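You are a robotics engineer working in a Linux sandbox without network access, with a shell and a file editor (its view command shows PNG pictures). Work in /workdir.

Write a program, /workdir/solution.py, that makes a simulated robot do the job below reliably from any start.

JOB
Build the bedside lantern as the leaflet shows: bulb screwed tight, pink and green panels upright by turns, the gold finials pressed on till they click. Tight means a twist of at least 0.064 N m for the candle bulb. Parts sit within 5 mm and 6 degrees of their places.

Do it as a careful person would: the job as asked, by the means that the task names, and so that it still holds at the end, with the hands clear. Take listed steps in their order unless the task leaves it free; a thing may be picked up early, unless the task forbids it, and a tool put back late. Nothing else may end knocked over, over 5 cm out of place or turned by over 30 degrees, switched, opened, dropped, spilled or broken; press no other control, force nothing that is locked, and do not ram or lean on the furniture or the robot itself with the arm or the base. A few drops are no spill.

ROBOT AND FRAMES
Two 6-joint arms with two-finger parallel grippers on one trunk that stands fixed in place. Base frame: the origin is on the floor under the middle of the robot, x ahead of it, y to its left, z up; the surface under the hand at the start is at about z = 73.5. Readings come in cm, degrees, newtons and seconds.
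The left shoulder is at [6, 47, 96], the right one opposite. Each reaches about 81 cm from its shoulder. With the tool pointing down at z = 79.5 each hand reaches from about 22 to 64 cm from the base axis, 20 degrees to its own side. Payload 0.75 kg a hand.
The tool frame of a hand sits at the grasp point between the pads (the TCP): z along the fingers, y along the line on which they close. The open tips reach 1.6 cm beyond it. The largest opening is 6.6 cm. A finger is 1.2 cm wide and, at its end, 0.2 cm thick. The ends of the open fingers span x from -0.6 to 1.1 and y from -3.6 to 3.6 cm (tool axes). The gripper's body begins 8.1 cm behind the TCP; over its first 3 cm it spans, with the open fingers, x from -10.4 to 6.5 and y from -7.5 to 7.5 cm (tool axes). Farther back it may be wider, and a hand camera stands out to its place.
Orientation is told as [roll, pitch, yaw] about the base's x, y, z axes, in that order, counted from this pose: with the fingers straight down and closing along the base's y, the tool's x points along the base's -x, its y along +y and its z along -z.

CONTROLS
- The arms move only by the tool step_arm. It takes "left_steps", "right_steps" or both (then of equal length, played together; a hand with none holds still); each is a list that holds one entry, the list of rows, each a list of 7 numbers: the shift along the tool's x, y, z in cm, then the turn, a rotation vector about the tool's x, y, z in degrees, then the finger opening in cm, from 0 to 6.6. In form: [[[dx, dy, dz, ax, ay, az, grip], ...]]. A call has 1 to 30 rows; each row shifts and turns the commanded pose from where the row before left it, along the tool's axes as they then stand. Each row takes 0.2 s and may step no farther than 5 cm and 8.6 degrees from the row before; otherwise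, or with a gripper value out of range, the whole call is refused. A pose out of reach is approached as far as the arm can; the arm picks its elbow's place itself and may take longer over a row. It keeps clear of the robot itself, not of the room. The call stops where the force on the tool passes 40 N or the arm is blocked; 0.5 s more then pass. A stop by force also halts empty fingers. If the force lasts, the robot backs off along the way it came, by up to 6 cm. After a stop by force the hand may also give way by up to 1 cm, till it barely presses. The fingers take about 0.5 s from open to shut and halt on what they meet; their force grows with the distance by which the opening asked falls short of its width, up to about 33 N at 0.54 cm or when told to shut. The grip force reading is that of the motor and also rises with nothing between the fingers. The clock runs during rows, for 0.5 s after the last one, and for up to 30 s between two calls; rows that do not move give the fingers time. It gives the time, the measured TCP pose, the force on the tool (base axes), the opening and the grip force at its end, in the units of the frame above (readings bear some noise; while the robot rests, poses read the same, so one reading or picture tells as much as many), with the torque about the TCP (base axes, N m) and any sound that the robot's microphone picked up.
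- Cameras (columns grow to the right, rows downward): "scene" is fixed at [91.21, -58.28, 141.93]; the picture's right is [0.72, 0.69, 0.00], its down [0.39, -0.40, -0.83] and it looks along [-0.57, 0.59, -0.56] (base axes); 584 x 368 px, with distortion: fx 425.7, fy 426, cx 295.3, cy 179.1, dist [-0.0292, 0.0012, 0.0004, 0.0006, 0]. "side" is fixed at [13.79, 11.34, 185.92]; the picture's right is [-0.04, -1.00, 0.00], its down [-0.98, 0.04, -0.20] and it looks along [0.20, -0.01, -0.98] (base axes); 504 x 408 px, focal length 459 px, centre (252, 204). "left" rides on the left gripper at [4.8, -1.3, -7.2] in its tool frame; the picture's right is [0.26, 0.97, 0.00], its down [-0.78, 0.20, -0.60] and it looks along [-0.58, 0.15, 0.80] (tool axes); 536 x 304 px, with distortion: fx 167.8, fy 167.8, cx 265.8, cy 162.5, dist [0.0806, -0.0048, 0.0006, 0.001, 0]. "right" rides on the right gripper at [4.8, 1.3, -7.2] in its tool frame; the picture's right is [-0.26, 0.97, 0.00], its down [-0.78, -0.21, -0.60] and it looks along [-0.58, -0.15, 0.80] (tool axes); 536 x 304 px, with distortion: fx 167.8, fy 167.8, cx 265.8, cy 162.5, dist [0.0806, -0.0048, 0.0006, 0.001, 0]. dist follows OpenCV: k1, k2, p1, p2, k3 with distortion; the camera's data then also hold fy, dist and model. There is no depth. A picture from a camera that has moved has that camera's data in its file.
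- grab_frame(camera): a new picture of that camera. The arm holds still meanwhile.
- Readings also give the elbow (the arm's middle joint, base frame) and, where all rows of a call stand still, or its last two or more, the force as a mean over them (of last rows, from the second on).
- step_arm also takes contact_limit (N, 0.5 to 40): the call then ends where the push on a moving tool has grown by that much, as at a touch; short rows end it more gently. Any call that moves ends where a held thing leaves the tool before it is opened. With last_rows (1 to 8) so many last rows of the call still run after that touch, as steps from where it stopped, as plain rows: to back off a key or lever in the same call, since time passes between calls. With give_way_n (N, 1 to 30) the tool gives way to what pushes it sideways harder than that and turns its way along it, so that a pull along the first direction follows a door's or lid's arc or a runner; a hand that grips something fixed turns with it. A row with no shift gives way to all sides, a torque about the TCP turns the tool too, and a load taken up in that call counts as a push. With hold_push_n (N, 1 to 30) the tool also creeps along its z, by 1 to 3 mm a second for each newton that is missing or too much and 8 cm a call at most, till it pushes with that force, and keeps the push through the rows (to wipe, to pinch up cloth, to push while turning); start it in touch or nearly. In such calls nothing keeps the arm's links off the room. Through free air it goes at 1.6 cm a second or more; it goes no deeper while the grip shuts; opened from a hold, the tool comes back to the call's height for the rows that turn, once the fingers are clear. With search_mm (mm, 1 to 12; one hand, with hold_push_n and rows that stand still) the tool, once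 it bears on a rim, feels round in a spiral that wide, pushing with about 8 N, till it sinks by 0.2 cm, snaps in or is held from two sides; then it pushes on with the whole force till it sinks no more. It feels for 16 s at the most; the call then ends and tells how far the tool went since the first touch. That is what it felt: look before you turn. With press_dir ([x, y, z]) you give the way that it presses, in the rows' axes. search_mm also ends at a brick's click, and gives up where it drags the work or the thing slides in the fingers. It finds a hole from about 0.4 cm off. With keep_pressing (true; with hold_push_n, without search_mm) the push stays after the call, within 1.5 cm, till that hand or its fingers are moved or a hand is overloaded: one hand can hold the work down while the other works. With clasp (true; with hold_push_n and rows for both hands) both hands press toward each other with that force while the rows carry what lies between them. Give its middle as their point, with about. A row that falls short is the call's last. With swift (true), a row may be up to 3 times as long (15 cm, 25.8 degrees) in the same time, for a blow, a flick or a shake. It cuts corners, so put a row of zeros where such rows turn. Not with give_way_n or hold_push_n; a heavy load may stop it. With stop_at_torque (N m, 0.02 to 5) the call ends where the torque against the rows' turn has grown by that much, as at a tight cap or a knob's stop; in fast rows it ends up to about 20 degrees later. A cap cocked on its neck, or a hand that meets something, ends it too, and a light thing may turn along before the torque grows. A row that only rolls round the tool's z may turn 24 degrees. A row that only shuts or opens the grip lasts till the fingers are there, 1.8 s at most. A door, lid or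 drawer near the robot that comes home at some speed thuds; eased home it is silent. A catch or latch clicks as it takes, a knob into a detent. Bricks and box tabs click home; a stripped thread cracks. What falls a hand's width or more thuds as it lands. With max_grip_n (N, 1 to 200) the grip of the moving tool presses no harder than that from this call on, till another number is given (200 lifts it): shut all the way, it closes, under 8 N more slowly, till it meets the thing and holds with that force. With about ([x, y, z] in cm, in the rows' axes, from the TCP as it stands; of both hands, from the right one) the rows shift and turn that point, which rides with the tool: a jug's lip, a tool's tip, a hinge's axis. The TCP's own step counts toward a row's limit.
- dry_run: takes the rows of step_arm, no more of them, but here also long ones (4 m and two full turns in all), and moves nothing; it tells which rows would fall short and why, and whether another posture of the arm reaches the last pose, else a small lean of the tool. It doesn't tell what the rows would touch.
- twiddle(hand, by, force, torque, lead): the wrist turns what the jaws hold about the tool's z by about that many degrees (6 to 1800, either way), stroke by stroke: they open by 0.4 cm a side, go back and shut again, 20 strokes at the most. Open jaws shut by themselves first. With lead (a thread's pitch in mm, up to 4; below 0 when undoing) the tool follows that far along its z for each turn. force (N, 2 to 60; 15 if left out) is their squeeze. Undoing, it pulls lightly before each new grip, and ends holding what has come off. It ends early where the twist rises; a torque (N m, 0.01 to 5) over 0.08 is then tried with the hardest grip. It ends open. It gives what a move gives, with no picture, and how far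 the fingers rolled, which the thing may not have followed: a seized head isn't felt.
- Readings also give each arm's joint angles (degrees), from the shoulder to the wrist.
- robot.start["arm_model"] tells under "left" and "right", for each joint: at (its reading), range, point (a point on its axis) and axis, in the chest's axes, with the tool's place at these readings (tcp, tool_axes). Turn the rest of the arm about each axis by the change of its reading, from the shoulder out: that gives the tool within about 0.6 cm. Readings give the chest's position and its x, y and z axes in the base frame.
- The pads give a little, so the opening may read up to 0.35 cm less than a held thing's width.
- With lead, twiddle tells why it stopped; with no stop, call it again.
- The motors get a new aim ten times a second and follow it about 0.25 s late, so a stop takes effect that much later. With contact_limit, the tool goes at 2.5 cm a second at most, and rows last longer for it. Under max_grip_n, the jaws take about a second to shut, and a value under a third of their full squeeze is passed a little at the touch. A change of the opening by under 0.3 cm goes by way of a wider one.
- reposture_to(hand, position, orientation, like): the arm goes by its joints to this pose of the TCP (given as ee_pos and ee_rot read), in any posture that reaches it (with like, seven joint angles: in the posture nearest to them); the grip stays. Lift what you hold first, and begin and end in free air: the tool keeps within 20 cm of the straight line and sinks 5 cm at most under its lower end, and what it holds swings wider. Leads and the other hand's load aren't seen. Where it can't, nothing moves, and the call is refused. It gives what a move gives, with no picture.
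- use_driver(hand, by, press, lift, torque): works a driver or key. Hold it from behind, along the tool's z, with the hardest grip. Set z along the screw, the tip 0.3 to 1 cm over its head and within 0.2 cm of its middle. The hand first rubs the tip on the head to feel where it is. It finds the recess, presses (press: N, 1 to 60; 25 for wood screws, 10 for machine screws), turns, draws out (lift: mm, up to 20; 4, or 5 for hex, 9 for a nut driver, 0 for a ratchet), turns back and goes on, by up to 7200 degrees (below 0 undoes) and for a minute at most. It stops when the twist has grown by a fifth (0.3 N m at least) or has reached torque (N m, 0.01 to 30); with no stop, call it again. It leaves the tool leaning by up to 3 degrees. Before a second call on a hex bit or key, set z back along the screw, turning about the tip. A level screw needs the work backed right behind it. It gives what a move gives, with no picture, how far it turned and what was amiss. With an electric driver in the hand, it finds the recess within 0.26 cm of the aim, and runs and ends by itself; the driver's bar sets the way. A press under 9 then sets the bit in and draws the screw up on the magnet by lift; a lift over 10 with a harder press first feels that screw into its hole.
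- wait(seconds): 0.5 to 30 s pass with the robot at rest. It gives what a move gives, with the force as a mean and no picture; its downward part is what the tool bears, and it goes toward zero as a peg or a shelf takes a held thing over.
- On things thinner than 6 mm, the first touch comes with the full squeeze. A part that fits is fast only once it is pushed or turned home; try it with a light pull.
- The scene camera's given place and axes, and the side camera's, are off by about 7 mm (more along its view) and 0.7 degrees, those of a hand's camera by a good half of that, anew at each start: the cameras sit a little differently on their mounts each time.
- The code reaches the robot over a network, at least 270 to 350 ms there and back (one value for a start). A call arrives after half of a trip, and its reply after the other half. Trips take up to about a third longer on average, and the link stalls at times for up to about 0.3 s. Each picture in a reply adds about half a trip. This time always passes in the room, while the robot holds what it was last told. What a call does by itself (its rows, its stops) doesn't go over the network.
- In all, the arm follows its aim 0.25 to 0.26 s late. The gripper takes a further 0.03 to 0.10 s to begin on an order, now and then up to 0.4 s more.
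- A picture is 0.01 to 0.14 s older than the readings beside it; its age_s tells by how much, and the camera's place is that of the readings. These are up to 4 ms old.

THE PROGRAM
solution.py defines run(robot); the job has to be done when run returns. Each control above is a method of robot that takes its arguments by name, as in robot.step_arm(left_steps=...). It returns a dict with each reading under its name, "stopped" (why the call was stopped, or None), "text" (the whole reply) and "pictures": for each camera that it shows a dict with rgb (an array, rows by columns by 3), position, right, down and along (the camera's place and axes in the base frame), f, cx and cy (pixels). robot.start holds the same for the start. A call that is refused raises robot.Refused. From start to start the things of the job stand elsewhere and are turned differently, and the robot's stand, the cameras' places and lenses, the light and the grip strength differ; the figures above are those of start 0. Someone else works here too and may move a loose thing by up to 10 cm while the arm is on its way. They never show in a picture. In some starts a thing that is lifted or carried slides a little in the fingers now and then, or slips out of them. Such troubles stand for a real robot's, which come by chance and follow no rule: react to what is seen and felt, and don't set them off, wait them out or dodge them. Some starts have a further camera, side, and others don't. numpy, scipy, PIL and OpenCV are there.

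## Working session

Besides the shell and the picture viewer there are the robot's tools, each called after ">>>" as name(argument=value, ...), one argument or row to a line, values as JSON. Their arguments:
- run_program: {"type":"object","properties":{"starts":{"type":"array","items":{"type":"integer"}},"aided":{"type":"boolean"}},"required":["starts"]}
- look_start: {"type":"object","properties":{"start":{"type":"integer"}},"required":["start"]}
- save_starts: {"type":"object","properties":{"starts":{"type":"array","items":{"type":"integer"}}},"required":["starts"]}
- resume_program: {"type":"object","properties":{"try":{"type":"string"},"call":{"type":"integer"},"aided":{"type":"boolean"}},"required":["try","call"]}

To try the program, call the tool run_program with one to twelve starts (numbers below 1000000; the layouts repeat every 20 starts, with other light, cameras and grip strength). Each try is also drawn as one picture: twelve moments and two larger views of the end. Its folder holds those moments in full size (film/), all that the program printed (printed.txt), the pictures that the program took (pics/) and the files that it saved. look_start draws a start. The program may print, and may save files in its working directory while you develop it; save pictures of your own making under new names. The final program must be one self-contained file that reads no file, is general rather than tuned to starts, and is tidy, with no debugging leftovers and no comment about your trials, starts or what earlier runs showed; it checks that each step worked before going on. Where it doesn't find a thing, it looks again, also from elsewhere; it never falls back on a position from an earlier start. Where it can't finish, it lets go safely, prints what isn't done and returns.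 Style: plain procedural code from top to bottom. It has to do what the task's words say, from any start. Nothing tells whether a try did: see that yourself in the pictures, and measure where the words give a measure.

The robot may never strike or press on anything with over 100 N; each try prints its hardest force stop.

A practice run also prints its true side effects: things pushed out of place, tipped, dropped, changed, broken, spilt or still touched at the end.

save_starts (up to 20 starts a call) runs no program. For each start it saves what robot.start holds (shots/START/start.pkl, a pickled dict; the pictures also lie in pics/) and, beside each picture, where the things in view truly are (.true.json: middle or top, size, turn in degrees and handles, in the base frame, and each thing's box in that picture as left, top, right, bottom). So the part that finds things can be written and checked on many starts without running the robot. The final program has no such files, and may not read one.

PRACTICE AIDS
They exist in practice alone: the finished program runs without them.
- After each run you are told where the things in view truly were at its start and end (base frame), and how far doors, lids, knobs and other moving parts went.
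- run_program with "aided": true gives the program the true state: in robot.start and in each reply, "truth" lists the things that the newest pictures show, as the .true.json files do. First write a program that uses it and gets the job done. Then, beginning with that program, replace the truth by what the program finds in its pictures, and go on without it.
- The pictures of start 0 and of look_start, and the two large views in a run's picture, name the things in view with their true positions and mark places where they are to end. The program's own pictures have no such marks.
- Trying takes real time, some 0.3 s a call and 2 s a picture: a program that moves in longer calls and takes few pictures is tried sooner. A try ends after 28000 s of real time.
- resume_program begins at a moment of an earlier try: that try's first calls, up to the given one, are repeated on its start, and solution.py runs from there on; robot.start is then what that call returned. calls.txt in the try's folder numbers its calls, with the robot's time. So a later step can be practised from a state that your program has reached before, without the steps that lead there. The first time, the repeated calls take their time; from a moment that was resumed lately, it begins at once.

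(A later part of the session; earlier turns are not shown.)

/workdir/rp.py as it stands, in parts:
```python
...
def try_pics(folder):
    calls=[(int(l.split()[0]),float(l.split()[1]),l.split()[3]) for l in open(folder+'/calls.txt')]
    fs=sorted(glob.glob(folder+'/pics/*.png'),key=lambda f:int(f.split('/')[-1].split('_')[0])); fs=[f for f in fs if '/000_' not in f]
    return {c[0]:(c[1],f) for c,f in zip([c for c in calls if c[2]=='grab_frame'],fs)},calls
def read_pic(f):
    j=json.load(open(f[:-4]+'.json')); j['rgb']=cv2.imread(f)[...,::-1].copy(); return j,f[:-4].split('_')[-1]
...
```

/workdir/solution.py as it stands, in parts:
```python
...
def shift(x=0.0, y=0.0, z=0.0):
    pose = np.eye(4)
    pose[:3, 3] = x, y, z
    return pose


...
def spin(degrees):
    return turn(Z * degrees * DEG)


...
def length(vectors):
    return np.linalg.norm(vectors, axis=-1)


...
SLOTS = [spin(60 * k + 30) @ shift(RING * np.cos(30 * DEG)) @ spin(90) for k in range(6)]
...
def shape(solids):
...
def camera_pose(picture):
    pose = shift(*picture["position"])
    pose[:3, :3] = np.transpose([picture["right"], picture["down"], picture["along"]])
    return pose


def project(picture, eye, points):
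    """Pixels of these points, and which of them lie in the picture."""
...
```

>>> run_program(
  starts=[300,303,304,305,307,310,311,313,315,316,319,328],
)

```text
start 300: the program ran to its end; ended at 1189 s after 693 calls; force stops 0; side effects: none; picture: runs/032_start300/film.png
truly, at the start (base frame, cm): lantern base middle [39.0, 9.4, 77.1], turned -89.0 degrees; lantern post middle [46.7, 24.5, 82.4], turned -89.0 degrees; plum blossom panel middle [46.0, 36.7, 81.2], turned -89.0 degrees; lantern post middle [43.6, 29.4, 82.4], turned -89.0 degrees; bamboo panel middle [38.0, 36.5, 81.2], turned -89.0 degrees; lantern post middle [39.9, 24.4, 82.4], turned -89.0 degrees; plum blossom panel middle [30.0, 36.4, 81.2], turned -89.0 degrees; lantern post middle [36.8, 29.3, 82.4], turned -89.0 degrees; bamboo panel middle [45.8, 45.2, 81.2], turned -89.0 degrees; lantern post middle [33.1, 24.2, 82.4], turned -89.0 degrees; plum blossom panel middle [37.8, 45.0, 81.2], turned -89.0 degrees; lantern post middle [30.0, 29.2, 82.4], turned -89.0 degrees; bamboo panel middle [29.8, 44.9, 81.2], turned -89.0 degrees; lantern crown middle [40.0, -14.7, 76.4], turned 7.0 degrees; gold finial middle [31.7, -26.3, 75.6], turned -89.0 degrees; gold finial middle [37.2, -26.2, 75.6], turned -89.0 degrees
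truly, at the end (base frame, cm): lantern base middle [38.9, 9.4, 77.1], turned -89.0 degrees; lantern post middle [39.1, 1.4, 84.4], turned -100.0 degrees; plum blossom panel middle [32.0, 9.3, 83.2], turned -90.0 degrees; lantern post middle [32.1, 5.3, 84.4], turned -117.0 degrees; bamboo panel middle [45.9, 9.4, 83.2], turned -90.0 degrees; lantern post middle [38.8, 17.4, 84.4], turned -104.0 degrees; plum blossom panel middle [42.6, 3.4, 83.2], turned -149.0 degrees; lantern post middle [45.9, 5.5, 84.4], turned -111.0 degrees; bamboo panel middle [35.5, 3.4, 83.2], turned -29.0 degrees; lantern post middle [45.8, 13.5, 84.4], turned -98.0 degrees; plum blossom panel middle [42.3, 15.4, 83.2], turned -30.0 degrees; lantern post middle [32.0, 13.3, 84.4], turned -94.0 degrees; bamboo panel middle [35.4, 15.4, 83.2], turned 31.0 degrees; lantern crown middle [38.9, 9.4, 92.2], turned 31.0 degrees; gold finial middle [45.9, 5.5, 92.6], turned 129.0 degrees; gold finial middle [45.8, 13.5, 92.6], turned 77.0 degrees
The lantern is built.

start 303: the program ran to its end; ended at 1385 s after 761 calls; force stops 0; side effects: none; picture: runs/032_start303/film.png
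truly, at the start (base frame, cm): lantern base middle [37.5, 0.0, 77.1], turned -90.0 degrees; lantern post middle [45.5, 15.0, 82.4], turned -90.0 degrees; plum blossom panel middle [45.0, 27.2, 81.2], turned -90.0 degrees; lantern post middle [42.5, 20.0, 82.4], turned -90.0 degrees; bamboo panel middle [37.0, 27.2, 81.2], turned -90.0 degrees; lantern post middle [38.7, 15.0, 82.4], turned -90.0 degrees; plum blossom panel middle [29.0, 27.2, 81.2], turned -90.0 degrees; lantern post middle [35.7, 20.0, 82.4], turned -90.0 degrees; bamboo panel middle [45.0, 35.7, 81.2], turned -90.0 degrees; lantern post middle [31.9, 15.0, 82.4], turned -90.0 degrees; plum blossom panel middle [37.0, 35.7, 81.2], turned -90.0 degrees; lantern post middle [28.9, 20.0, 82.4], turned -90.0 degrees; bamboo panel middle [29.0, 35.7, 81.2], turned -90.0 degrees; lantern crown middle [36.5, -22.5, 76.4], turned -90.0 degrees; gold finial middle [29.5, -35.5, 75.6], turned -90.0 degrees; gold finial middle [35.0, -35.5, 75.6], turned -90.0 degrees
truly, at the end (base frame, cm): lantern base middle [37.6, 0.0, 77.1], turned -90.0 degrees; lantern post middle [44.5, -4.0, 84.4], turned -80.0 degrees; plum blossom panel middle [30.6, 0.0, 83.2], turned -90.0 degrees; lantern post middle [30.6, -3.9, 84.4], turned -132.0 degrees; bamboo panel middle [34.0, -5.9, 83.2], turned -30.0 degrees; lantern post middle [44.5, 4.0, 84.4], turned -99.0 degrees; plum blossom panel middle [41.0, -5.9, 83.2], turned -150.0 degrees; lantern post middle [37.6, 8.0, 84.4], turned -96.0 degrees; bamboo panel middle [44.5, 0.0, 83.2], turned -90.0 degrees; lantern post middle [37.5, -8.0, 84.4], turned -82.0 degrees; plum blossom panel middle [41.1, 6.0, 83.2], turned -30.0 degrees; lantern post middle [30.7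, 4.1, 84.4], turned -101.0 degrees; bamboo panel middle [34.1, 6.1, 83.2], turned 30.0 degrees; lantern crown middle [37.5, 0.0, 92.2], turned -30.0 degrees; gold finial middle [37.6, 8.0, 92.6], turned 163.0 degrees; gold finial middle [30.7, 4.1, 92.6], turned 177.0 degrees
Trouble: the finial 6 isn't where it was.
The lantern is built.

start 304: the program ran to its end; ended at 1289 s after 743 calls; force stops 0; side effects: none; picture: runs/032_start304/film.png
truly, at the start (base frame, cm): lantern base middle [37.5, 0.0, 77.1], turned -90.0 degrees; lantern post middle [45.5, 15.0, 82.4], turned -90.0 degrees; plum blossom panel middle [45.0, 27.2, 81.2], turned -90.0 degrees; lantern post middle [42.5, 20.0, 82.4], turned -90.0 degrees; bamboo panel middle [37.0, 27.2, 81.2], turned -90.0 degrees; lantern post middle [38.7, 15.0, 82.4], turned -90.0 degrees; plum blossom panel middle [29.0, 27.2, 81.2], turned -90.0 degrees; lantern post middle [35.7, 20.0, 82.4], turned -90.0 degrees; bamboo panel middle [45.0, 35.7, 81.2], turned -90.0 degrees; lantern post middle [31.9, 15.0, 82.4], turned -90.0 degrees; plum blossom panel middle [37.0, 35.7, 81.2], turned -90.0 degrees; lantern post middle [28.9, 20.0, 82.4], turned -90.0 degrees; bamboo panel middle [29.0, 35.7, 81.2], turned -90.0 degrees; lantern crown middle [36.5, -22.5, 76.4], turned -90.0 degrees; gold finial middle [29.5, -35.5, 75.6], turned -90.0 degrees; gold finial middle [35.0, -35.5, 75.6], turned -90.0 degrees
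truly, at the end (base frame, cm): lantern base middle [37.3, -0.5, 77.1], turned -90.0 degrees; lantern post middle [44.2, -4.5, 84.4], turned -100.0 degrees; plum blossom panel middle [40.7, 5.5, 83.2], turned -30.0 degrees; lantern post middle [30.3, -4.6, 84.4], turned -123.0 degrees; bamboo panel middle [33.7, -6.5, 83.2], turned -30.0 degrees; lantern post middle [30.3, 3.5, 84.4], turned -118.0 degrees; plum blossom panel middle [40.7, -6.2, 83.2], turned -150.0 degrees; lantern post middle [44.2, 3.5, 84.4], turned -103.0 degrees; bamboo panel middle [44.2, -0.5, 83.2], turned -90.0 degrees; lantern post middle [37.3, -8.5, 84.4], turned -99.0 degrees; plum blossom panel middle [30.1, -0.5, 83.2], turned -90.0 degrees; lantern post middle [37.3, 7.5, 84.4], turned -103.0 degrees; bamboo panel middle [33.8, 5.5, 83.2], turned 30.0 degrees; lantern crown middle [37.3, -0.5, 92.2], turned -30.0 degrees; gold finial middle [37.2, -8.5, 92.6], turned -33.0 degrees; gold finial middle [44.2, 3.5, 92.6], turned 93.0 degrees
The lantern is built.

start 305: the program ran to its end; ended at 1298 s after 735 calls; force stops 0; side effects: none; picture: runs/032_start305/film.png
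truly, at the start (base frame, cm): lantern base middle [37.5, 0.0, 77.1], turned -90.0 degrees; lantern post middle [45.5, 15.0, 82.4], turned -90.0 degrees; plum blossom panel middle [45.0, 27.2, 81.2], turned -90.0 degrees; lantern post middle [42.5, 20.0, 82.4], turned -90.0 degrees; bamboo panel middle [37.0, 27.2, 81.2], turned -90.0 degrees; lantern post middle [38.7, 15.0, 82.4], turned -90.0 degrees; plum blossom panel middle [29.0, 27.2, 81.2], turned -90.0 degrees; lantern post middle [35.7, 20.0, 82.4], turned -90.0 degrees; bamboo panel middle [45.0, 35.7, 81.2], turned -90.0 degrees; lantern post middle [31.9, 15.0, 82.4], turned -90.0 degrees; plum blossom panel middle [37.0, 35.7, 81.2], turned -90.0 degrees; lantern post middle [28.9, 20.0, 82.4], turned -90.0 degrees; bamboo panel middle [29.0, 35.7, 81.2], turned -90.0 degrees; lantern crown middle [44.1, -22.7, 76.4], turned -92.0 degrees; gold finial middle [29.5, -35.5, 75.6], turned -90.0 degrees; gold finial middle [42.6, -34.5, 75.6], turned -172.0 degrees
truly, at the end (base frame, cm): lantern base middle [36.8, -0.7, 77.1], turned -91.0 degrees; lantern post middle [43.7, -4.9, 84.4], turned -103.0 degrees; plum blossom panel middle [29.9, -0.6, 83.2], turned -91.0 degrees; lantern post middle [43.8, 3.1, 84.4], turned -107.0 degrees; bamboo panel middle [33.4, -6.3, 83.2], turned -31.0 degrees; lantern post middle [37.0, 7.3, 84.4], turned -92.0 degrees; plum blossom panel middle [40.2, -6.8, 83.2], turned -151.0 degrees; lantern post middle [29.8, -4.6, 84.4], turned -123.0 degrees; bamboo panel middle [43.8, -0.8, 83.2], turned -91.0 degrees; lantern post middle [36.7, -8.7, 84.4], turned -104.0 degrees; plum blossom panel middle [40.4, 5.2, 83.2], turned -31.0 degrees; lantern post middle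 [30.0, 3.4, 84.4], turned -87.0 degrees; bamboo panel middle [33.4, 5.3, 83.2], turned 29.0 degrees; lantern crown middle [36.8, -0.7, 92.2], turned -91.0 degrees; gold finial middle [30.0, 3.4, 92.6], turned 167.0 degrees; gold finial middle [43.8, 3.1, 92.6], turned 25.0 degrees
The lantern is built.

start 307: the program ran to its end; ended at 1405 s after 764 calls; force stops 0; side effects: none; picture: runs/032_start307/film.png
truly, at the start (base frame, cm): lantern base middle [37.9, -0.7, 77.1], turned -91.0 degrees; lantern post middle [46.0, 14.2, 82.4], turned -91.0 degrees; plum blossom panel middle [45.7, 26.4, 81.2], turned -91.0 degrees; lantern post middle [43.1, 19.2, 82.4], turned -91.0 degrees; bamboo panel middle [37.7, 26.5, 81.2], turned -91.0 degrees; lantern post middle [39.2, 14.3, 82.4], turned -91.0 degrees; plum blossom panel middle [29.7, 26.6, 81.2], turned -91.0 degrees; lantern post middle [36.3, 19.3, 82.4], turned -91.0 degrees; bamboo panel middle [45.7, 34.9, 81.2], turned -91.0 degrees; lantern post middle [32.4, 14.3, 82.4], turned -91.0 degrees; plum blossom panel middle [37.7, 35.0, 81.2], turned -91.0 degrees; lantern post middle [29.5, 19.4, 82.4], turned -91.0 degrees; bamboo panel middle [29.7, 35.1, 81.2], turned -91.0 degrees; lantern crown middle [36.6, -23.2, 76.4], turned -91.0 degrees; gold finial middle [29.5, -36.1, 75.6], turned -91.0 degrees; gold finial middle [35.0, -36.2, 75.6], turned -91.0 degrees
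truly, at the end (base frame, cm): lantern base middle [37.2, -1.8, 77.1], turned -91.0 degrees; lantern post middle [44.0, -5.9, 84.4], turned -104.0 degrees; plum blossom panel middle [30.3, -1.7, 83.2], turned -91.0 degrees; lantern post middle [44.2, 2.1, 84.4], turned -108.0 degrees; bamboo panel middle [33.6, -7.8, 83.2], turned -31.0 degrees; lantern post middle [37.4, 6.2, 84.4], turned -95.0 degrees; plum blossom panel middle [40.6, -7.9, 83.2], turned -151.0 degrees; lantern post middle [30.2, -5.7, 84.4], turned -126.0 degrees; bamboo panel middle [44.2, -1.9, 83.2], turned -91.0 degrees; lantern post middle [37.0, -9.9, 84.4], turned -106.0 degrees; plum blossom panel middle [40.8, 4.1, 83.2], turned -31.0 degrees; lantern post middle [30.4, 2.3, 84.4], turned -107.0 degrees; bamboo panel middle [33.8, 4.2, 83.2], turned 29.0 degrees; lantern crown middle [37.2, -1.8, 92.2], turned -31.0 degrees; gold finial middle [30.4, 2.3, 92.6], turned 180.0 degrees; gold finial middle [37.4, 6.2, 92.6], turned 157.0 degrees
The lantern is built.

start 310: the program ran to its end; ended at 1269 s after 743 calls; force stops 0; side effects: none; picture: runs/032_start310/film.png
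truly, at the start (base frame, cm): lantern base middle [37.5, 10.0, 77.1], turned -90.0 degrees; lantern post middle [45.5, 25.0, 82.4], turned -90.0 degrees; plum blossom panel middle [45.0, 37.2, 81.2], turned -90.0 degrees; lantern post middle [42.5, 30.0, 82.4], turned -90.0 degrees; bamboo panel middle [37.0, 37.2, 81.2], turned -90.0 degrees; lantern post middle [38.7, 25.0, 82.4], turned -90.0 degrees; plum blossom panel middle [29.0, 37.2, 81.2], turned -90.0 degrees; lantern post middle [35.7, 30.0, 82.4], turned -90.0 degrees; bamboo panel middle [45.0, 45.7, 81.2], turned -90.0 degrees; lantern post middle [31.9, 25.0, 82.4], turned -90.0 degrees; plum blossom panel middle [37.0, 45.7, 81.2], turned -90.0 degrees; lantern post middle [28.9, 30.0, 82.4], turned -90.0 degrees; bamboo panel middle [29.0, 45.7, 81.2], turned -90.0 degrees; lantern crown middle [36.5, -12.5, 76.4], turned -90.0 degrees; gold finial middle [29.5, -25.5, 75.6], turned -90.0 degrees; gold finial middle [38.9, -27.1, 75.6], turned -40.0 degrees
truly, at the end (base frame, cm): lantern base middle [37.7, 9.9, 77.1], turned -90.0 degrees; lantern post middle [44.6, 5.9, 84.4], turned -107.0 degrees; plum blossom panel middle [41.1, 15.9, 83.2], turned -30.0 degrees; lantern post middle [44.6, 13.9, 84.4], turned -119.0 degrees; bamboo panel middle [44.6, 9.9, 83.2], turned -90.0 degrees; lantern post middle [37.6, 17.9, 84.4], turned -106.0 degrees; plum blossom panel middle [41.2, 3.9, 83.2], turned -150.0 degrees; lantern post middle [37.7, 1.9, 84.4], turned -109.0 degrees; bamboo panel middle [34.2, 3.9, 83.2], turned -30.0 degrees; lantern post middle [30.7, 5.8, 84.4], turned -74.0 degrees; plum blossom panel middle [30.7, 9.8, 83.2], turned -90.0 degrees; lantern post middle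 [30.7, 13.9, 84.4], turned -98.0 degrees; bamboo panel middle [34.1, 15.8, 83.2], turned 31.0 degrees; lantern crown middle [37.6, 9.9, 92.2], turned -90.0 degrees; gold finial middle [44.6, 5.9, 92.6], turned 73.0 degrees; gold finial middle [37.6, 17.9, 92.6], turned 136.0 degrees
Trouble: the finial 2 isn't where it was.
Trouble: the finial 6 doesn't lie as it seemed.
Trouble: the finial 6 doesn't lie as it seemed.
The lantern is built.

start 311: the program ran to its end; ended at 1286 s after 741 calls; force stops 0; side effects: none; picture: runs/032_start311/film.png
truly, at the start (base frame, cm): lantern base middle [32.5, 0.0, 77.1], turned -90.0 degrees; lantern post middle [40.5, 15.0, 82.4], turned -90.0 degrees; plum blossom panel middle [40.0, 27.2, 81.2], turned -90.0 degrees; lantern post middle [37.5, 20.0, 82.4], turned -90.0 degrees; bamboo panel middle [32.0, 27.2, 81.2], turned -90.0 degrees; lantern post middle [33.7, 15.0, 82.4], turned -90.0 degrees; plum blossom panel middle [24.0, 27.2, 81.2], turned -90.0 degrees; lantern post middle [30.7, 20.0, 82.4], turned -90.0 degrees; bamboo panel middle [40.0, 35.7, 81.2], turned -90.0 degrees; lantern post middle [26.9, 15.0, 82.4], turned -90.0 degrees; plum blossom panel middle [32.0, 35.7, 81.2], turned -90.0 degrees; lantern post middle [23.9, 20.0, 82.4], turned -90.0 degrees; bamboo panel middle [24.0, 35.7, 81.2], turned -90.0 degrees; lantern crown middle [31.5, -22.5, 76.4], turned -90.0 degrees; gold finial middle [24.5, -35.5, 75.6], turned -90.0 degrees; gold finial middle [27.9, -37.7, 75.6], turned -68.0 degrees
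truly, at the end (base frame, cm): lantern base middle [32.2, -1.0, 77.1], turned -91.0 degrees; lantern post middle [39.2, 2.9, 84.4], turned -93.0 degrees; plum blossom panel middle [35.9, 4.9, 83.2], turned -31.0 degrees; lantern post middle [39.1, -5.1, 84.4], turned -108.0 degrees; bamboo panel middle [28.6, -7.0, 83.2], turned -31.0 degrees; lantern post middle [25.4, 3.1, 84.4], turned -103.0 degrees; plum blossom panel middle [35.6, -7.1, 83.2], turned -151.0 degrees; lantern post middle [25.2, -4.9, 84.4], turned -107.0 degrees; bamboo panel middle [39.2, -1.1, 83.2], turned -91.0 degrees; lantern post middle [32.1, -9.0, 84.4], turned -104.0 degrees; plum blossom panel middle [25.3, -1.0, 83.2], turned -91.0 degrees; lantern post middle [32.4, 7.0, 84.4], turned -80.0 degrees; bamboo panel middle [28.9, 5.1, 83.2], turned -151.0 degrees; lantern crown middle [32.2, -1.0, 92.2], turned -31.0 degrees; gold finial middle [25.4, 3.1, 92.6], turned -156.0 degrees; gold finial middle [39.2, 2.9, 92.6], turned 120.0 degrees
Trouble: the pink 3 isn't where it was.
The lantern is built.

start 313: the program ran to its end; ended at 1264 s after 700 calls; force stops 0; side effects: none; picture: runs/032_start313/film.png
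truly, at the start (base frame, cm): lantern base middle [28.8, 3.0, 77.1], turned -91.0 degrees; lantern post middle [37.0, 17.9, 82.4], turned -91.0 degrees; plum blossom panel middle [36.7, 30.1, 81.2], turned -91.0 degrees; lantern post middle [34.1, 23.0, 82.4], turned -91.0 degrees; bamboo panel middle [28.7, 30.2, 81.2], turned -91.0 degrees; lantern post middle [30.2, 18.0, 82.4], turned -91.0 degrees; plum blossom panel middle [20.7, 30.4, 81.2], turned -91.0 degrees; lantern post middle [27.3, 23.1, 82.4], turned -91.0 degrees; bamboo panel middle [36.8, 38.6, 81.2], turned -91.0 degrees; lantern post middle [23.4, 18.1, 82.4], turned -91.0 degrees; plum blossom panel middle [28.8, 38.7, 81.2], turned -91.0 degrees; lantern post middle [20.5, 23.2, 82.4], turned -91.0 degrees; bamboo panel middle [20.8, 38.8, 81.2], turned -91.0 degrees; lantern crown middle [27.5, -19.4, 76.4], turned -91.0 degrees; gold finial middle [20.4, -32.4, 75.6], turned -91.0 degrees; gold finial middle [27.6, -35.3, 75.6], turned 51.0 degrees
truly, at the end (base frame, cm): lantern base middle [28.5, 3.6, 77.1], turned -90.0 degrees; lantern post middle [35.4, -0.5, 84.4], turned -104.0 degrees; plum blossom panel middle [21.6, 3.6, 83.2], turned -91.0 degrees; lantern post middle [21.6, 7.7, 84.4], turned -108.0 degrees; bamboo panel middle [25.1, -2.4, 83.2], turned -31.0 degrees; lantern post middle [21.5, -0.4, 84.4], turned -102.0 degrees; plum blossom panel middle [31.9, -2.5, 83.2], turned 30.0 degrees; lantern post middle [35.5, 7.5, 84.4], turned -103.0 degrees; bamboo panel middle [35.4, 3.6, 83.2], turned -91.0 degrees; lantern post middle [28.4, -4.4, 84.4], turned -102.0 degrees; plum blossom panel middle [32.1, 9.6, 83.2], turned -30.0 degrees; lantern post middle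 [28.6, 11.6, 84.4], turned -85.0 degrees; bamboo panel middle [25.2, 9.7, 83.2], turned -150.0 degrees; lantern crown middle [28.5, 3.6, 92.2], turned -31.0 degrees; gold finial middle [21.5, -0.4, 92.6], turned -53.0 degrees; gold finial middle [35.5, 7.5, 92.6], turned -137.0 degrees
Trouble: the finial 4 isn't where it was.
The lantern is built.

start 315: the program ran to its end; ended at 1237 s after 732 calls; force stops 0; side effects: none; picture: runs/032_start315/film.png
truly, at the start (base frame, cm): lantern base middle [37.5, 0.0, 77.1], turned -90.0 degrees; lantern post middle [45.5, 15.0, 82.4], turned -90.0 degrees; plum blossom panel middle [45.0, 27.2, 81.2], turned -90.0 degrees; lantern post middle [42.5, 20.0, 82.4], turned -90.0 degrees; bamboo panel middle [37.0, 27.2, 81.2], turned -90.0 degrees; lantern post middle [38.7, 15.0, 82.4], turned -90.0 degrees; plum blossom panel middle [29.0, 27.2, 81.2], turned -90.0 degrees; lantern post middle [35.7, 20.0, 82.4], turned -90.0 degrees; bamboo panel middle [45.0, 35.7, 81.2], turned -90.0 degrees; lantern post middle [31.9, 15.0, 82.4], turned -90.0 degrees; plum blossom panel middle [37.0, 35.7, 81.2], turned -90.0 degrees; lantern post middle [28.9, 20.0, 82.4], turned -90.0 degrees; bamboo panel middle [29.0, 35.7, 81.2], turned -90.0 degrees; lantern crown middle [36.5, -22.5, 76.4], turned -90.0 degrees; gold finial middle [29.5, -35.5, 75.6], turned -90.0 degrees; gold finial middle [34.4, -37.5, 75.6], turned 96.0 degrees
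truly, at the end (base frame, cm): lantern base middle [36.8, -0.9, 77.1], turned -91.0 degrees; lantern post middle [43.7, -5.0, 84.4], turned -81.0 degrees; plum blossom panel middle [29.9, -0.9, 83.2], turned -91.0 degrees; lantern post middle [36.7, -8.9, 84.4], turned -146.0 degrees; bamboo panel middle [33.2, -6.9, 83.2], turned -31.0 degrees; lantern post middle [29.9, 3.1, 84.4], turned -108.0 degrees; plum blossom panel middle [40.2, -6.9, 83.2], turned -151.0 degrees; lantern post middle [29.8, -4.8, 84.4], turned -124.0 degrees; bamboo panel middle [43.7, -1.0, 83.2], turned -91.0 degrees; lantern post middle [43.8, 3.0, 84.4], turned -82.0 degrees; plum blossom panel middle [40.4, 5.0, 83.2], turned -31.0 degrees; lantern post middle [36.9, 7.1, 84.4], turned -85.0 degrees; bamboo panel middle [33.5, 5.1, 83.2], turned 29.0 degrees; lantern crown middle [36.8, -0.9, 92.2], turned -31.0 degrees; gold finial middle [29.9, 3.1, 92.6], turned 98.0 degrees; gold finial middle [36.9, 7.1, 92.6], turned -22.0 degrees
The lantern is built.

start 316: the program ran to its end; ended at 1330 s after 736 calls; force stops 0; side effects: none; picture: runs/032_start316/film.png
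truly, at the start (base frame, cm): lantern base middle [38.0, 11.4, 77.1], turned -91.0 degrees; lantern post middle [46.1, 26.3, 82.4], turned -91.0 degrees; plum blossom panel middle [45.7, 38.5, 81.2], turned -91.0 degrees; lantern post middle [43.1, 31.4, 82.4], turned -91.0 degrees; bamboo panel middle [37.7, 38.6, 81.2], turned -91.0 degrees; lantern post middle [39.3, 26.4, 82.4], turned -91.0 degrees; plum blossom panel middle [29.7, 38.7, 81.2], turned -91.0 degrees; lantern post middle [36.3, 31.4, 82.4], turned -91.0 degrees; bamboo panel middle [45.8, 47.0, 81.2], turned -91.0 degrees; lantern post middle [32.5, 26.4, 82.4], turned -91.0 degrees; plum blossom panel middle [37.8, 47.1, 81.2], turned -91.0 degrees; lantern post middle [29.5, 31.5, 82.4], turned -91.0 degrees; bamboo panel middle [29.8, 47.2, 81.2], turned -91.0 degrees; lantern crown middle [36.8, -11.1, 76.4], turned -91.0 degrees; gold finial middle [29.6, -24.0, 75.6], turned -91.0 degrees; gold finial middle [34.0, -24.0, 75.6], turned -168.0 degrees
truly, at the end (base frame, cm): lantern base middle [37.2, 12.0, 77.1], turned -91.0 degrees; lantern post middle [44.1, 15.9, 84.4], turned -100.0 degrees; plum blossom panel middle [40.5, 5.9, 83.2], turned 29.0 degrees; lantern post middle [44.1, 7.9, 84.4], turned -121.0 degrees; bamboo panel middle [44.1, 11.9, 83.2], turned -91.0 degrees; lantern post middle [30.2, 16.1, 84.4], turned -119.0 degrees; plum blossom panel middle [40.7, 18.0, 83.2], turned -31.0 degrees; lantern post middle [37.1, 4.0, 84.4], turned -107.0 degrees; bamboo panel middle [33.7, 6.0, 83.2], turned 149.0 degrees; lantern post middle [37.2, 20.0, 84.4], turned -93.0 degrees; plum blossom panel middle [30.2, 12.1, 83.2], turned 89.0 degrees; lantern post middle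 [30.2, 8.1, 84.4], turned -99.0 degrees; bamboo panel middle [33.8, 18.1, 83.2], turned -151.0 degrees; lantern crown middle [37.2, 12.0, 92.2], turned -91.0 degrees; gold finial middle [44.0, 7.9, 92.6], turned 107.0 degrees; gold finial middle [37.2, 20.0, 92.6], turned -160.0 degrees
The lantern is built.

start 319: the program ran to its end; ended at 1319 s after 748 calls; force stops 0; side effects: none; picture: runs/032_start319/film.png
truly, at the start (base frame, cm): lantern base middle [32.8, 3.0, 77.1], turned -88.0 degrees; lantern post middle [40.3, 18.3, 82.4], turned -88.0 degrees; plum blossom panel middle [39.4, 30.4, 81.2], turned -88.0 degrees; lantern post middle [37.2, 23.2, 82.4], turned -88.0 degrees; bamboo panel middle [31.4, 30.2, 81.2], turned -88.0 degrees; lantern post middle [33.5, 18.0, 82.4], turned -88.0 degrees; plum blossom panel middle [23.5, 29.9, 81.2], turned -88.0 degrees; lantern post middle [30.4, 22.9, 82.4], turned -88.0 degrees; bamboo panel middle [39.2, 38.9, 81.2], turned -88.0 degrees; lantern post middle [26.7, 17.8, 82.4], turned -88.0 degrees; plum blossom panel middle [31.2, 38.7, 81.2], turned -88.0 degrees; lantern post middle [23.6, 22.7, 82.4], turned -88.0 degrees; bamboo panel middle [23.2, 38.4, 81.2], turned -88.0 degrees; lantern crown middle [32.6, -19.5, 76.4], turned -88.0 degrees; gold finial middle [26.0, -32.7, 75.6], turned -88.0 degrees; gold finial middle [31.5, -32.6, 75.6], turned -88.0 degrees
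truly, at the end (base frame, cm): lantern base middle [32.5, 3.5, 77.1], turned -88.0 degrees; lantern post middle [25.4, 7.2, 84.4], turned -116.0 degrees; plum blossom panel middle [36.2, -2.4, 83.2], turned -148.0 degrees; lantern post middle [32.8, -4.5, 84.4], turned -112.0 degrees; bamboo panel middle [29.2, -2.7, 83.2], turned -28.0 degrees; lantern post middle [39.2, 7.7, 84.4], turned -97.0 degrees; plum blossom panel middle [25.5, 3.2, 83.2], turned -88.0 degrees; lantern post middle [25.7, -0.8, 84.4], turned -116.0 degrees; bamboo panel middle [39.4, 3.8, 83.2], turned -88.0 degrees; lantern post middle [39.6, -0.3, 84.4], turned -78.0 degrees; plum blossom panel middle [35.7, 9.6, 83.2], turned -28.0 degrees; lantern post middle [32.2, 11.5, 84.4], turned -75.0 degrees; bamboo panel middle [28.8, 9.4, 83.2], turned -148.0 degrees; lantern crown middle [32.5, 3.5, 92.2], turned -148.0 degrees; gold finial middle [25.4, 7.2, 92.6], turned 162.0 degrees; gold finial middle [32.2, 11.4, 92.6], turned 146.0 degrees
The lantern is built.

start 328: the program ran to its end; ended at 1397 s after 821 calls; force stops 0; side effects: none; picture: runs/032_start328/film.png
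truly, at the start (base frame, cm): lantern base middle [48.9, -4.9, 77.1], turned -4.0 degrees; lantern post middle [52.0, 10.6, 82.4], turned -90.0 degrees; plum blossom panel middle [51.5, 22.8, 81.2], turned -90.0 degrees; lantern post middle [49.0, 15.6, 82.4], turned -90.0 degrees; bamboo panel middle [43.5, 22.8, 81.2], turned -90.0 degrees; lantern post middle [45.2, 10.6, 82.4], turned -90.0 degrees; plum blossom panel middle [35.5, 22.8, 81.2], turned -90.0 degrees; lantern post middle [42.2, 15.6, 82.4], turned -90.0 degrees; bamboo panel middle [51.5, 31.3, 81.2], turned -90.0 degrees; lantern post middle [38.4, 10.6, 82.4], turned -90.0 degrees; plum blossom panel middle [43.5, 31.3, 81.2], turned -90.0 degrees; lantern post middle [35.4, 15.6, 82.4], turned -90.0 degrees; bamboo panel middle [35.5, 31.3, 81.2], turned -90.0 degrees; lantern crown middle [42.9, -26.9, 76.4], turned -90.0 degrees; gold finial middle [35.9, -39.9, 75.6], turned -90.0 degrees; gold finial middle [45.1, -42.3, 75.6], turned 148.0 degrees
truly, at the end (base frame, cm): lantern base middle [45.8, -2.7, 77.1], turned -1.0 degrees; lantern post middle [53.8, -2.7, 84.4], turned -68.0 degrees; plum blossom panel middle [39.8, -6.0, 83.2], turned -60.0 degrees; lantern post middle [41.7, -9.5, 84.4], turned -119.0 degrees; bamboo panel middle [45.8, -9.6, 83.2], turned 179.0 degrees; lantern post middle [49.9, 4.2, 84.4], turned -82.0 degrees; plum blossom panel middle [51.7, -6.2, 83.2], turned -121.0 degrees; lantern post middle [37.8, -2.5, 84.4], turned -112.0 degrees; bamboo panel middle [51.8, 0.8, 83.2], turned -60.0 degrees; lantern post middle [49.7, -9.6, 84.4], turned -115.0 degrees; plum blossom panel middle [45.9, 4.3, 83.2], turned -1.0 degrees; lantern post middle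 [41.9, 4.3, 84.4], turned -74.0 degrees; bamboo panel middle [39.8, 0.9, 83.2], turned 59.0 degrees; lantern crown middle [45.8, -2.7, 92.2], turned -61.0 degrees; gold finial middle [49.9, 4.2, 92.6], turned 127.0 degrees; gold finial middle [41.9, 4.3, 92.6], turned 44.0 degrees
Trouble: the finial 2 isn't where it was.
The lantern is built.
```

```bash
cd /workdir; md5sum solution.py final_v13.py; cat > t20.py <<'E'
from rp import *
import re
# base x,y,turn and the six panels (pink, green by turns in the truth's list), from the run's reply
D={300:(38.9,9.4,-89,[(32.0,9.3),(45.9,9.4),(42.6,3.4),(35.5,3.4),(42.3,15.4),(35.4,15.4)]),
303:(37.6,0,-90,[(30.6,0),(34.0,-5.9),(41.0,-5.9),(44.5,0),(41.1,6.0),(34.1,6.1)]),
304:(37.3,-.5,-90,[(40.7,5.5),(33.7,-6.5),(40.7,-6.2),(44.2,-.5),(30.1,-.5),(33.8,5.5)]),
305:(36.8,-.7,-91,[(29.9,-.6),(33.4,-6.3),(40.2,-6.8),(43.8,-.8),(40.4,5.2),(33.4,5.3)]),
307:(37.2,-1.8,-91,[(30.3,-1.7),(33.6,-7.8),(40.6,-7.9),(44.2,-1.9),(40.8,4.1),(33.8,4.2)]),
310:(37.7,9.9,-90,[(41.1,15.9),(44.6,9.9),(41.2,3.9),(34.2,3.9),(30.7,9.8),(34.1,15.8)]),
311:(32.2,-1,-91,[(35.9,4.9),(28.6,-7),(35.6,-7.1),(39.2,-1.1),(25.3,-1),(28.9,5.1)]),
313:(28.5,3.6,-90,[(21.6,3.6),(25.1,-2.4),(31.9,-2.5),(35.4,3.6),(32.1,9.6),(25.2,9.7)]),
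315:(36.8,-.9,-91,[(29.9,-.9),(33.2,-6.9),(40.2,-6.9),(43.7,-1),(40.4,5),(33.5,5.1)]),
316:(37.2,12,-91,[(40.5,5.9),(44.1,11.9),(40.7,18),(33.7,6),(30.2,12.1),(33.8,18.1)]),
319:(32.5,3.5,-88,[(36.2,-2.4),(29.2,-2.7),(25.5,3.2),(39.4,3.8),(35.7,9.6),(28.8,9.4)]),
328:(45.8,-2.7,-1,[(39.8,-6),(45.8,-9.6),(51.7,-6.2),(51.8,.8),(45.9,4.3),(39.8,.9)])}
A=[];B=[]
for s,(x,y,a,P) in D.items():
    sl=np.array([(shift(x,y)@spin(a)@k)[:2,3] for k in SLOTS]); d=length(np.array(P)[:,None]-sl); k=d.argmin(1)
    print(s,'worst panel offset %.2f cm'%d.min(1).max(),'by turns',len(set(k))==6 and len(set(k[::2]%2))==1)
    f='runs/032_start%d'%s; im=cv2.imread(sorted(glob.glob(f+'/film/11_*.png'))[0]); j,_=read_pic(f+'/pics/000_scene.png')
    u=(project(j,camera_pose(j),np.array([[x,y,85.]]))[0][0]*im.shape[1]/j['rgb'].shape[1]).astype(int); r=int(62*im.shape[1]/584)
    c=cv2.resize(im[u[1]-r:u[1]+r,u[0]-r:u[0]+r],(330,330),interpolation=cv2.INTER_CUBIC); c=np.clip(c*1.5,0,255).astype(np.uint8); cv2.putText(c,str(s),(3,18),0,.7,(0,255,255),2); A.append(c)
    Pc,_=try_pics(f); j,_=read_pic(Pc[sorted(Pc)[-2]][1]); u=project(j,camera_pose(j),np.array([[x,y,88.]]))[0][0].astype(int)
    c=cv2.resize(cv2.getRectSubPix(j['rgb'][...,::-1].copy(),(130,130),(float(u[0]),float(u[1]))),(330,330),interpolation=cv2.INTER_CUBIC); B.append(np.clip(c*1.3,0,255).astype(np.uint8))
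cv2.imwrite('v32.png',np.vstack([np.hstack(A[:6]),np.hstack(B[:6]),np.hstack(A[6:]),np.hstack(B[6:])]))
E
python t20.py
```

```text
c2078d00d3c723f01290a168454682dc  solution.py
c2078d00d3c723f01290a168454682dc  final_v13.py
300 worst panel offset 0.15 cm by turns True
303 worst panel offset 0.17 cm by turns True
304 worst panel offset 0.31 cm by turns True
305 worst panel offset 0.38 cm by turns True
307 worst panel offset 0.08 cm by turns True
310 worst panel offset 0.17 cm by turns True
311 worst panel offset 0.14 cm by turns True
313 worst panel offset 0.19 cm by turns True
315 worst panel offset 0.12 cm by turns True
316 worst panel offset 0.09 cm by turns True
319 worst panel offset 0.10 cm by turns True
328 worst panel offset 0.15 cm by turns True
```

View /workdir/v32.png

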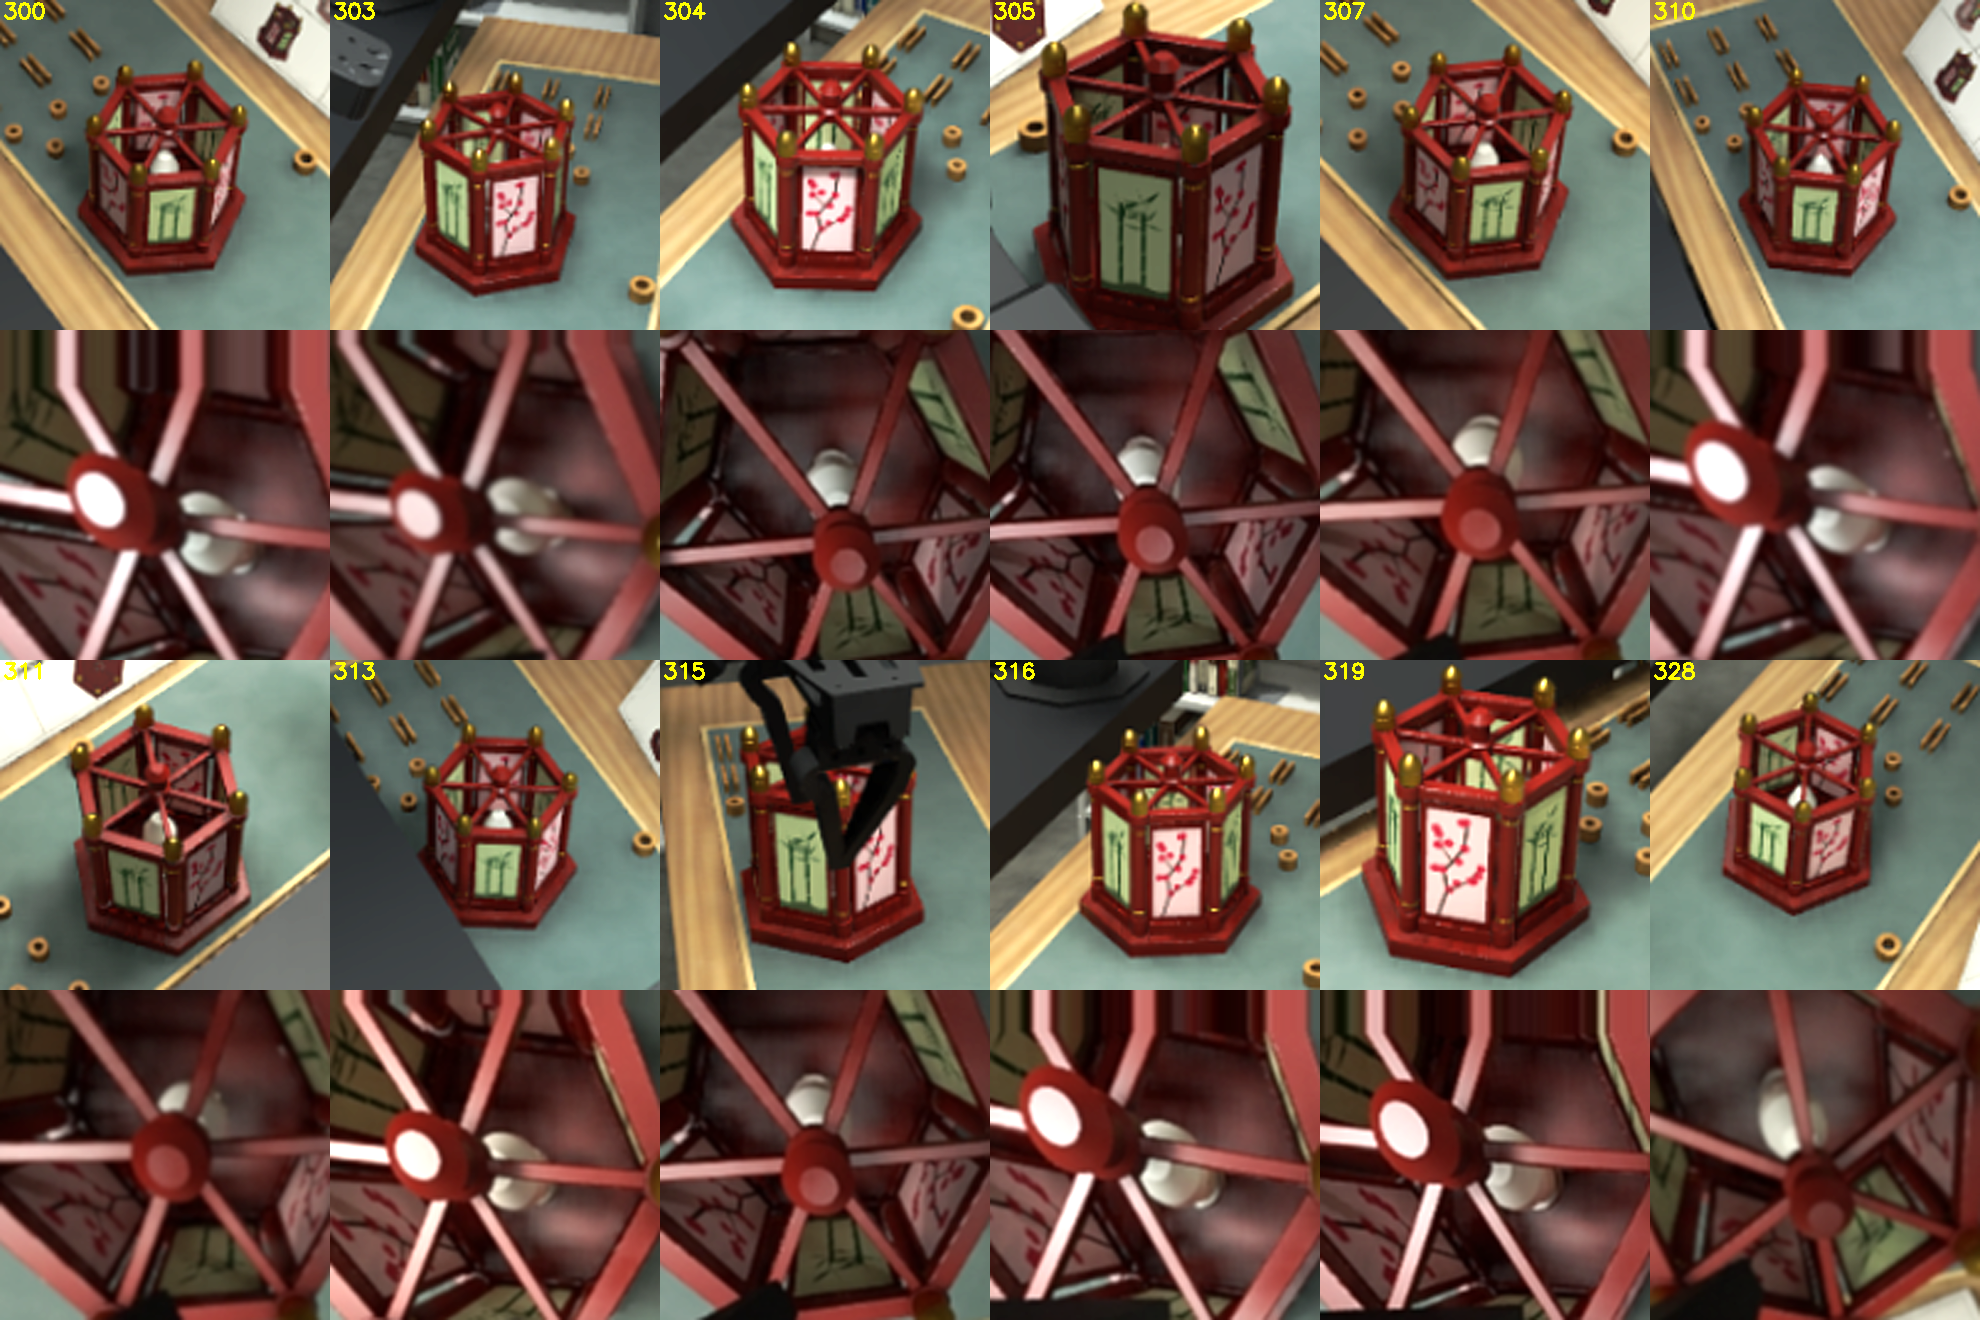

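```bash
cd /workdir; cat > t21.py <<'E'
from rp import *
f='runs/032_start315'; P,_=try_pics(f); ims=[np.clip(cv2.imread(P[k][1])*1.3,0,255).astype(np.uint8) for k in sorted(P)[-3:]]
ims.append(cv2.resize(cv2.imread(sorted(glob.glob(f+'/film/11_*.png'))[0]),ims[0].shape[1::-1]))
cv2.imwrite('v315.png',cv2.resize(np.vstack([np.hstack(ims[:2]),np.hstack(ims[2:])]),None,fx=1.4,fy=1.4))
E
python t21.py; grep -nE "#|\"\"\"" solution.py | grep -iE "start [0-9]|run [0-9]|trial|debug|todo|earlier" | head; grep -c "print(" solution.py; cmp solution.py runs/032_start315/solution.py && echo same
```

```text
6
same
```

View /workdir/v315.png

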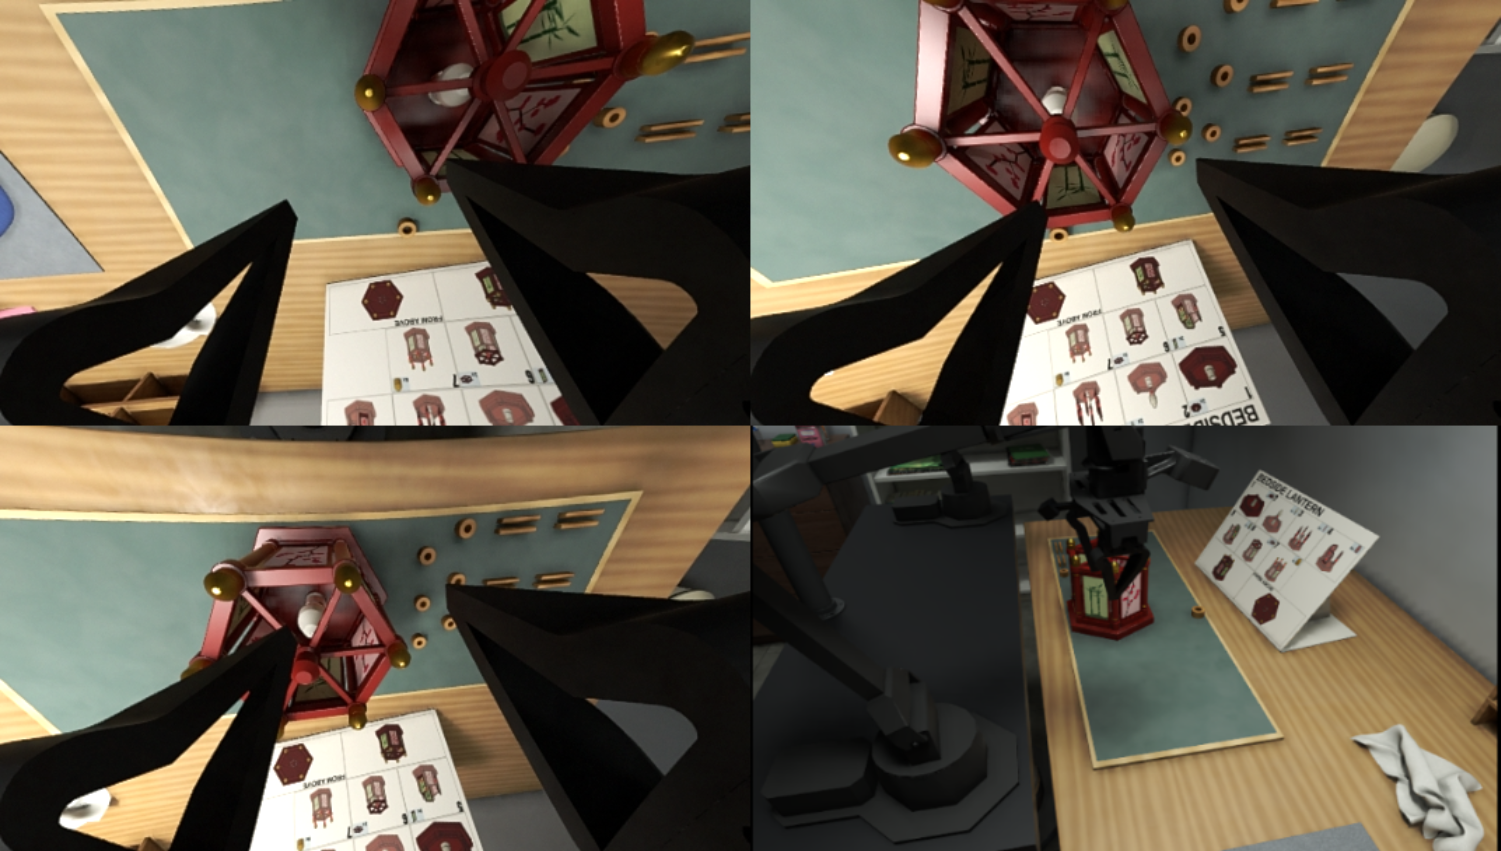

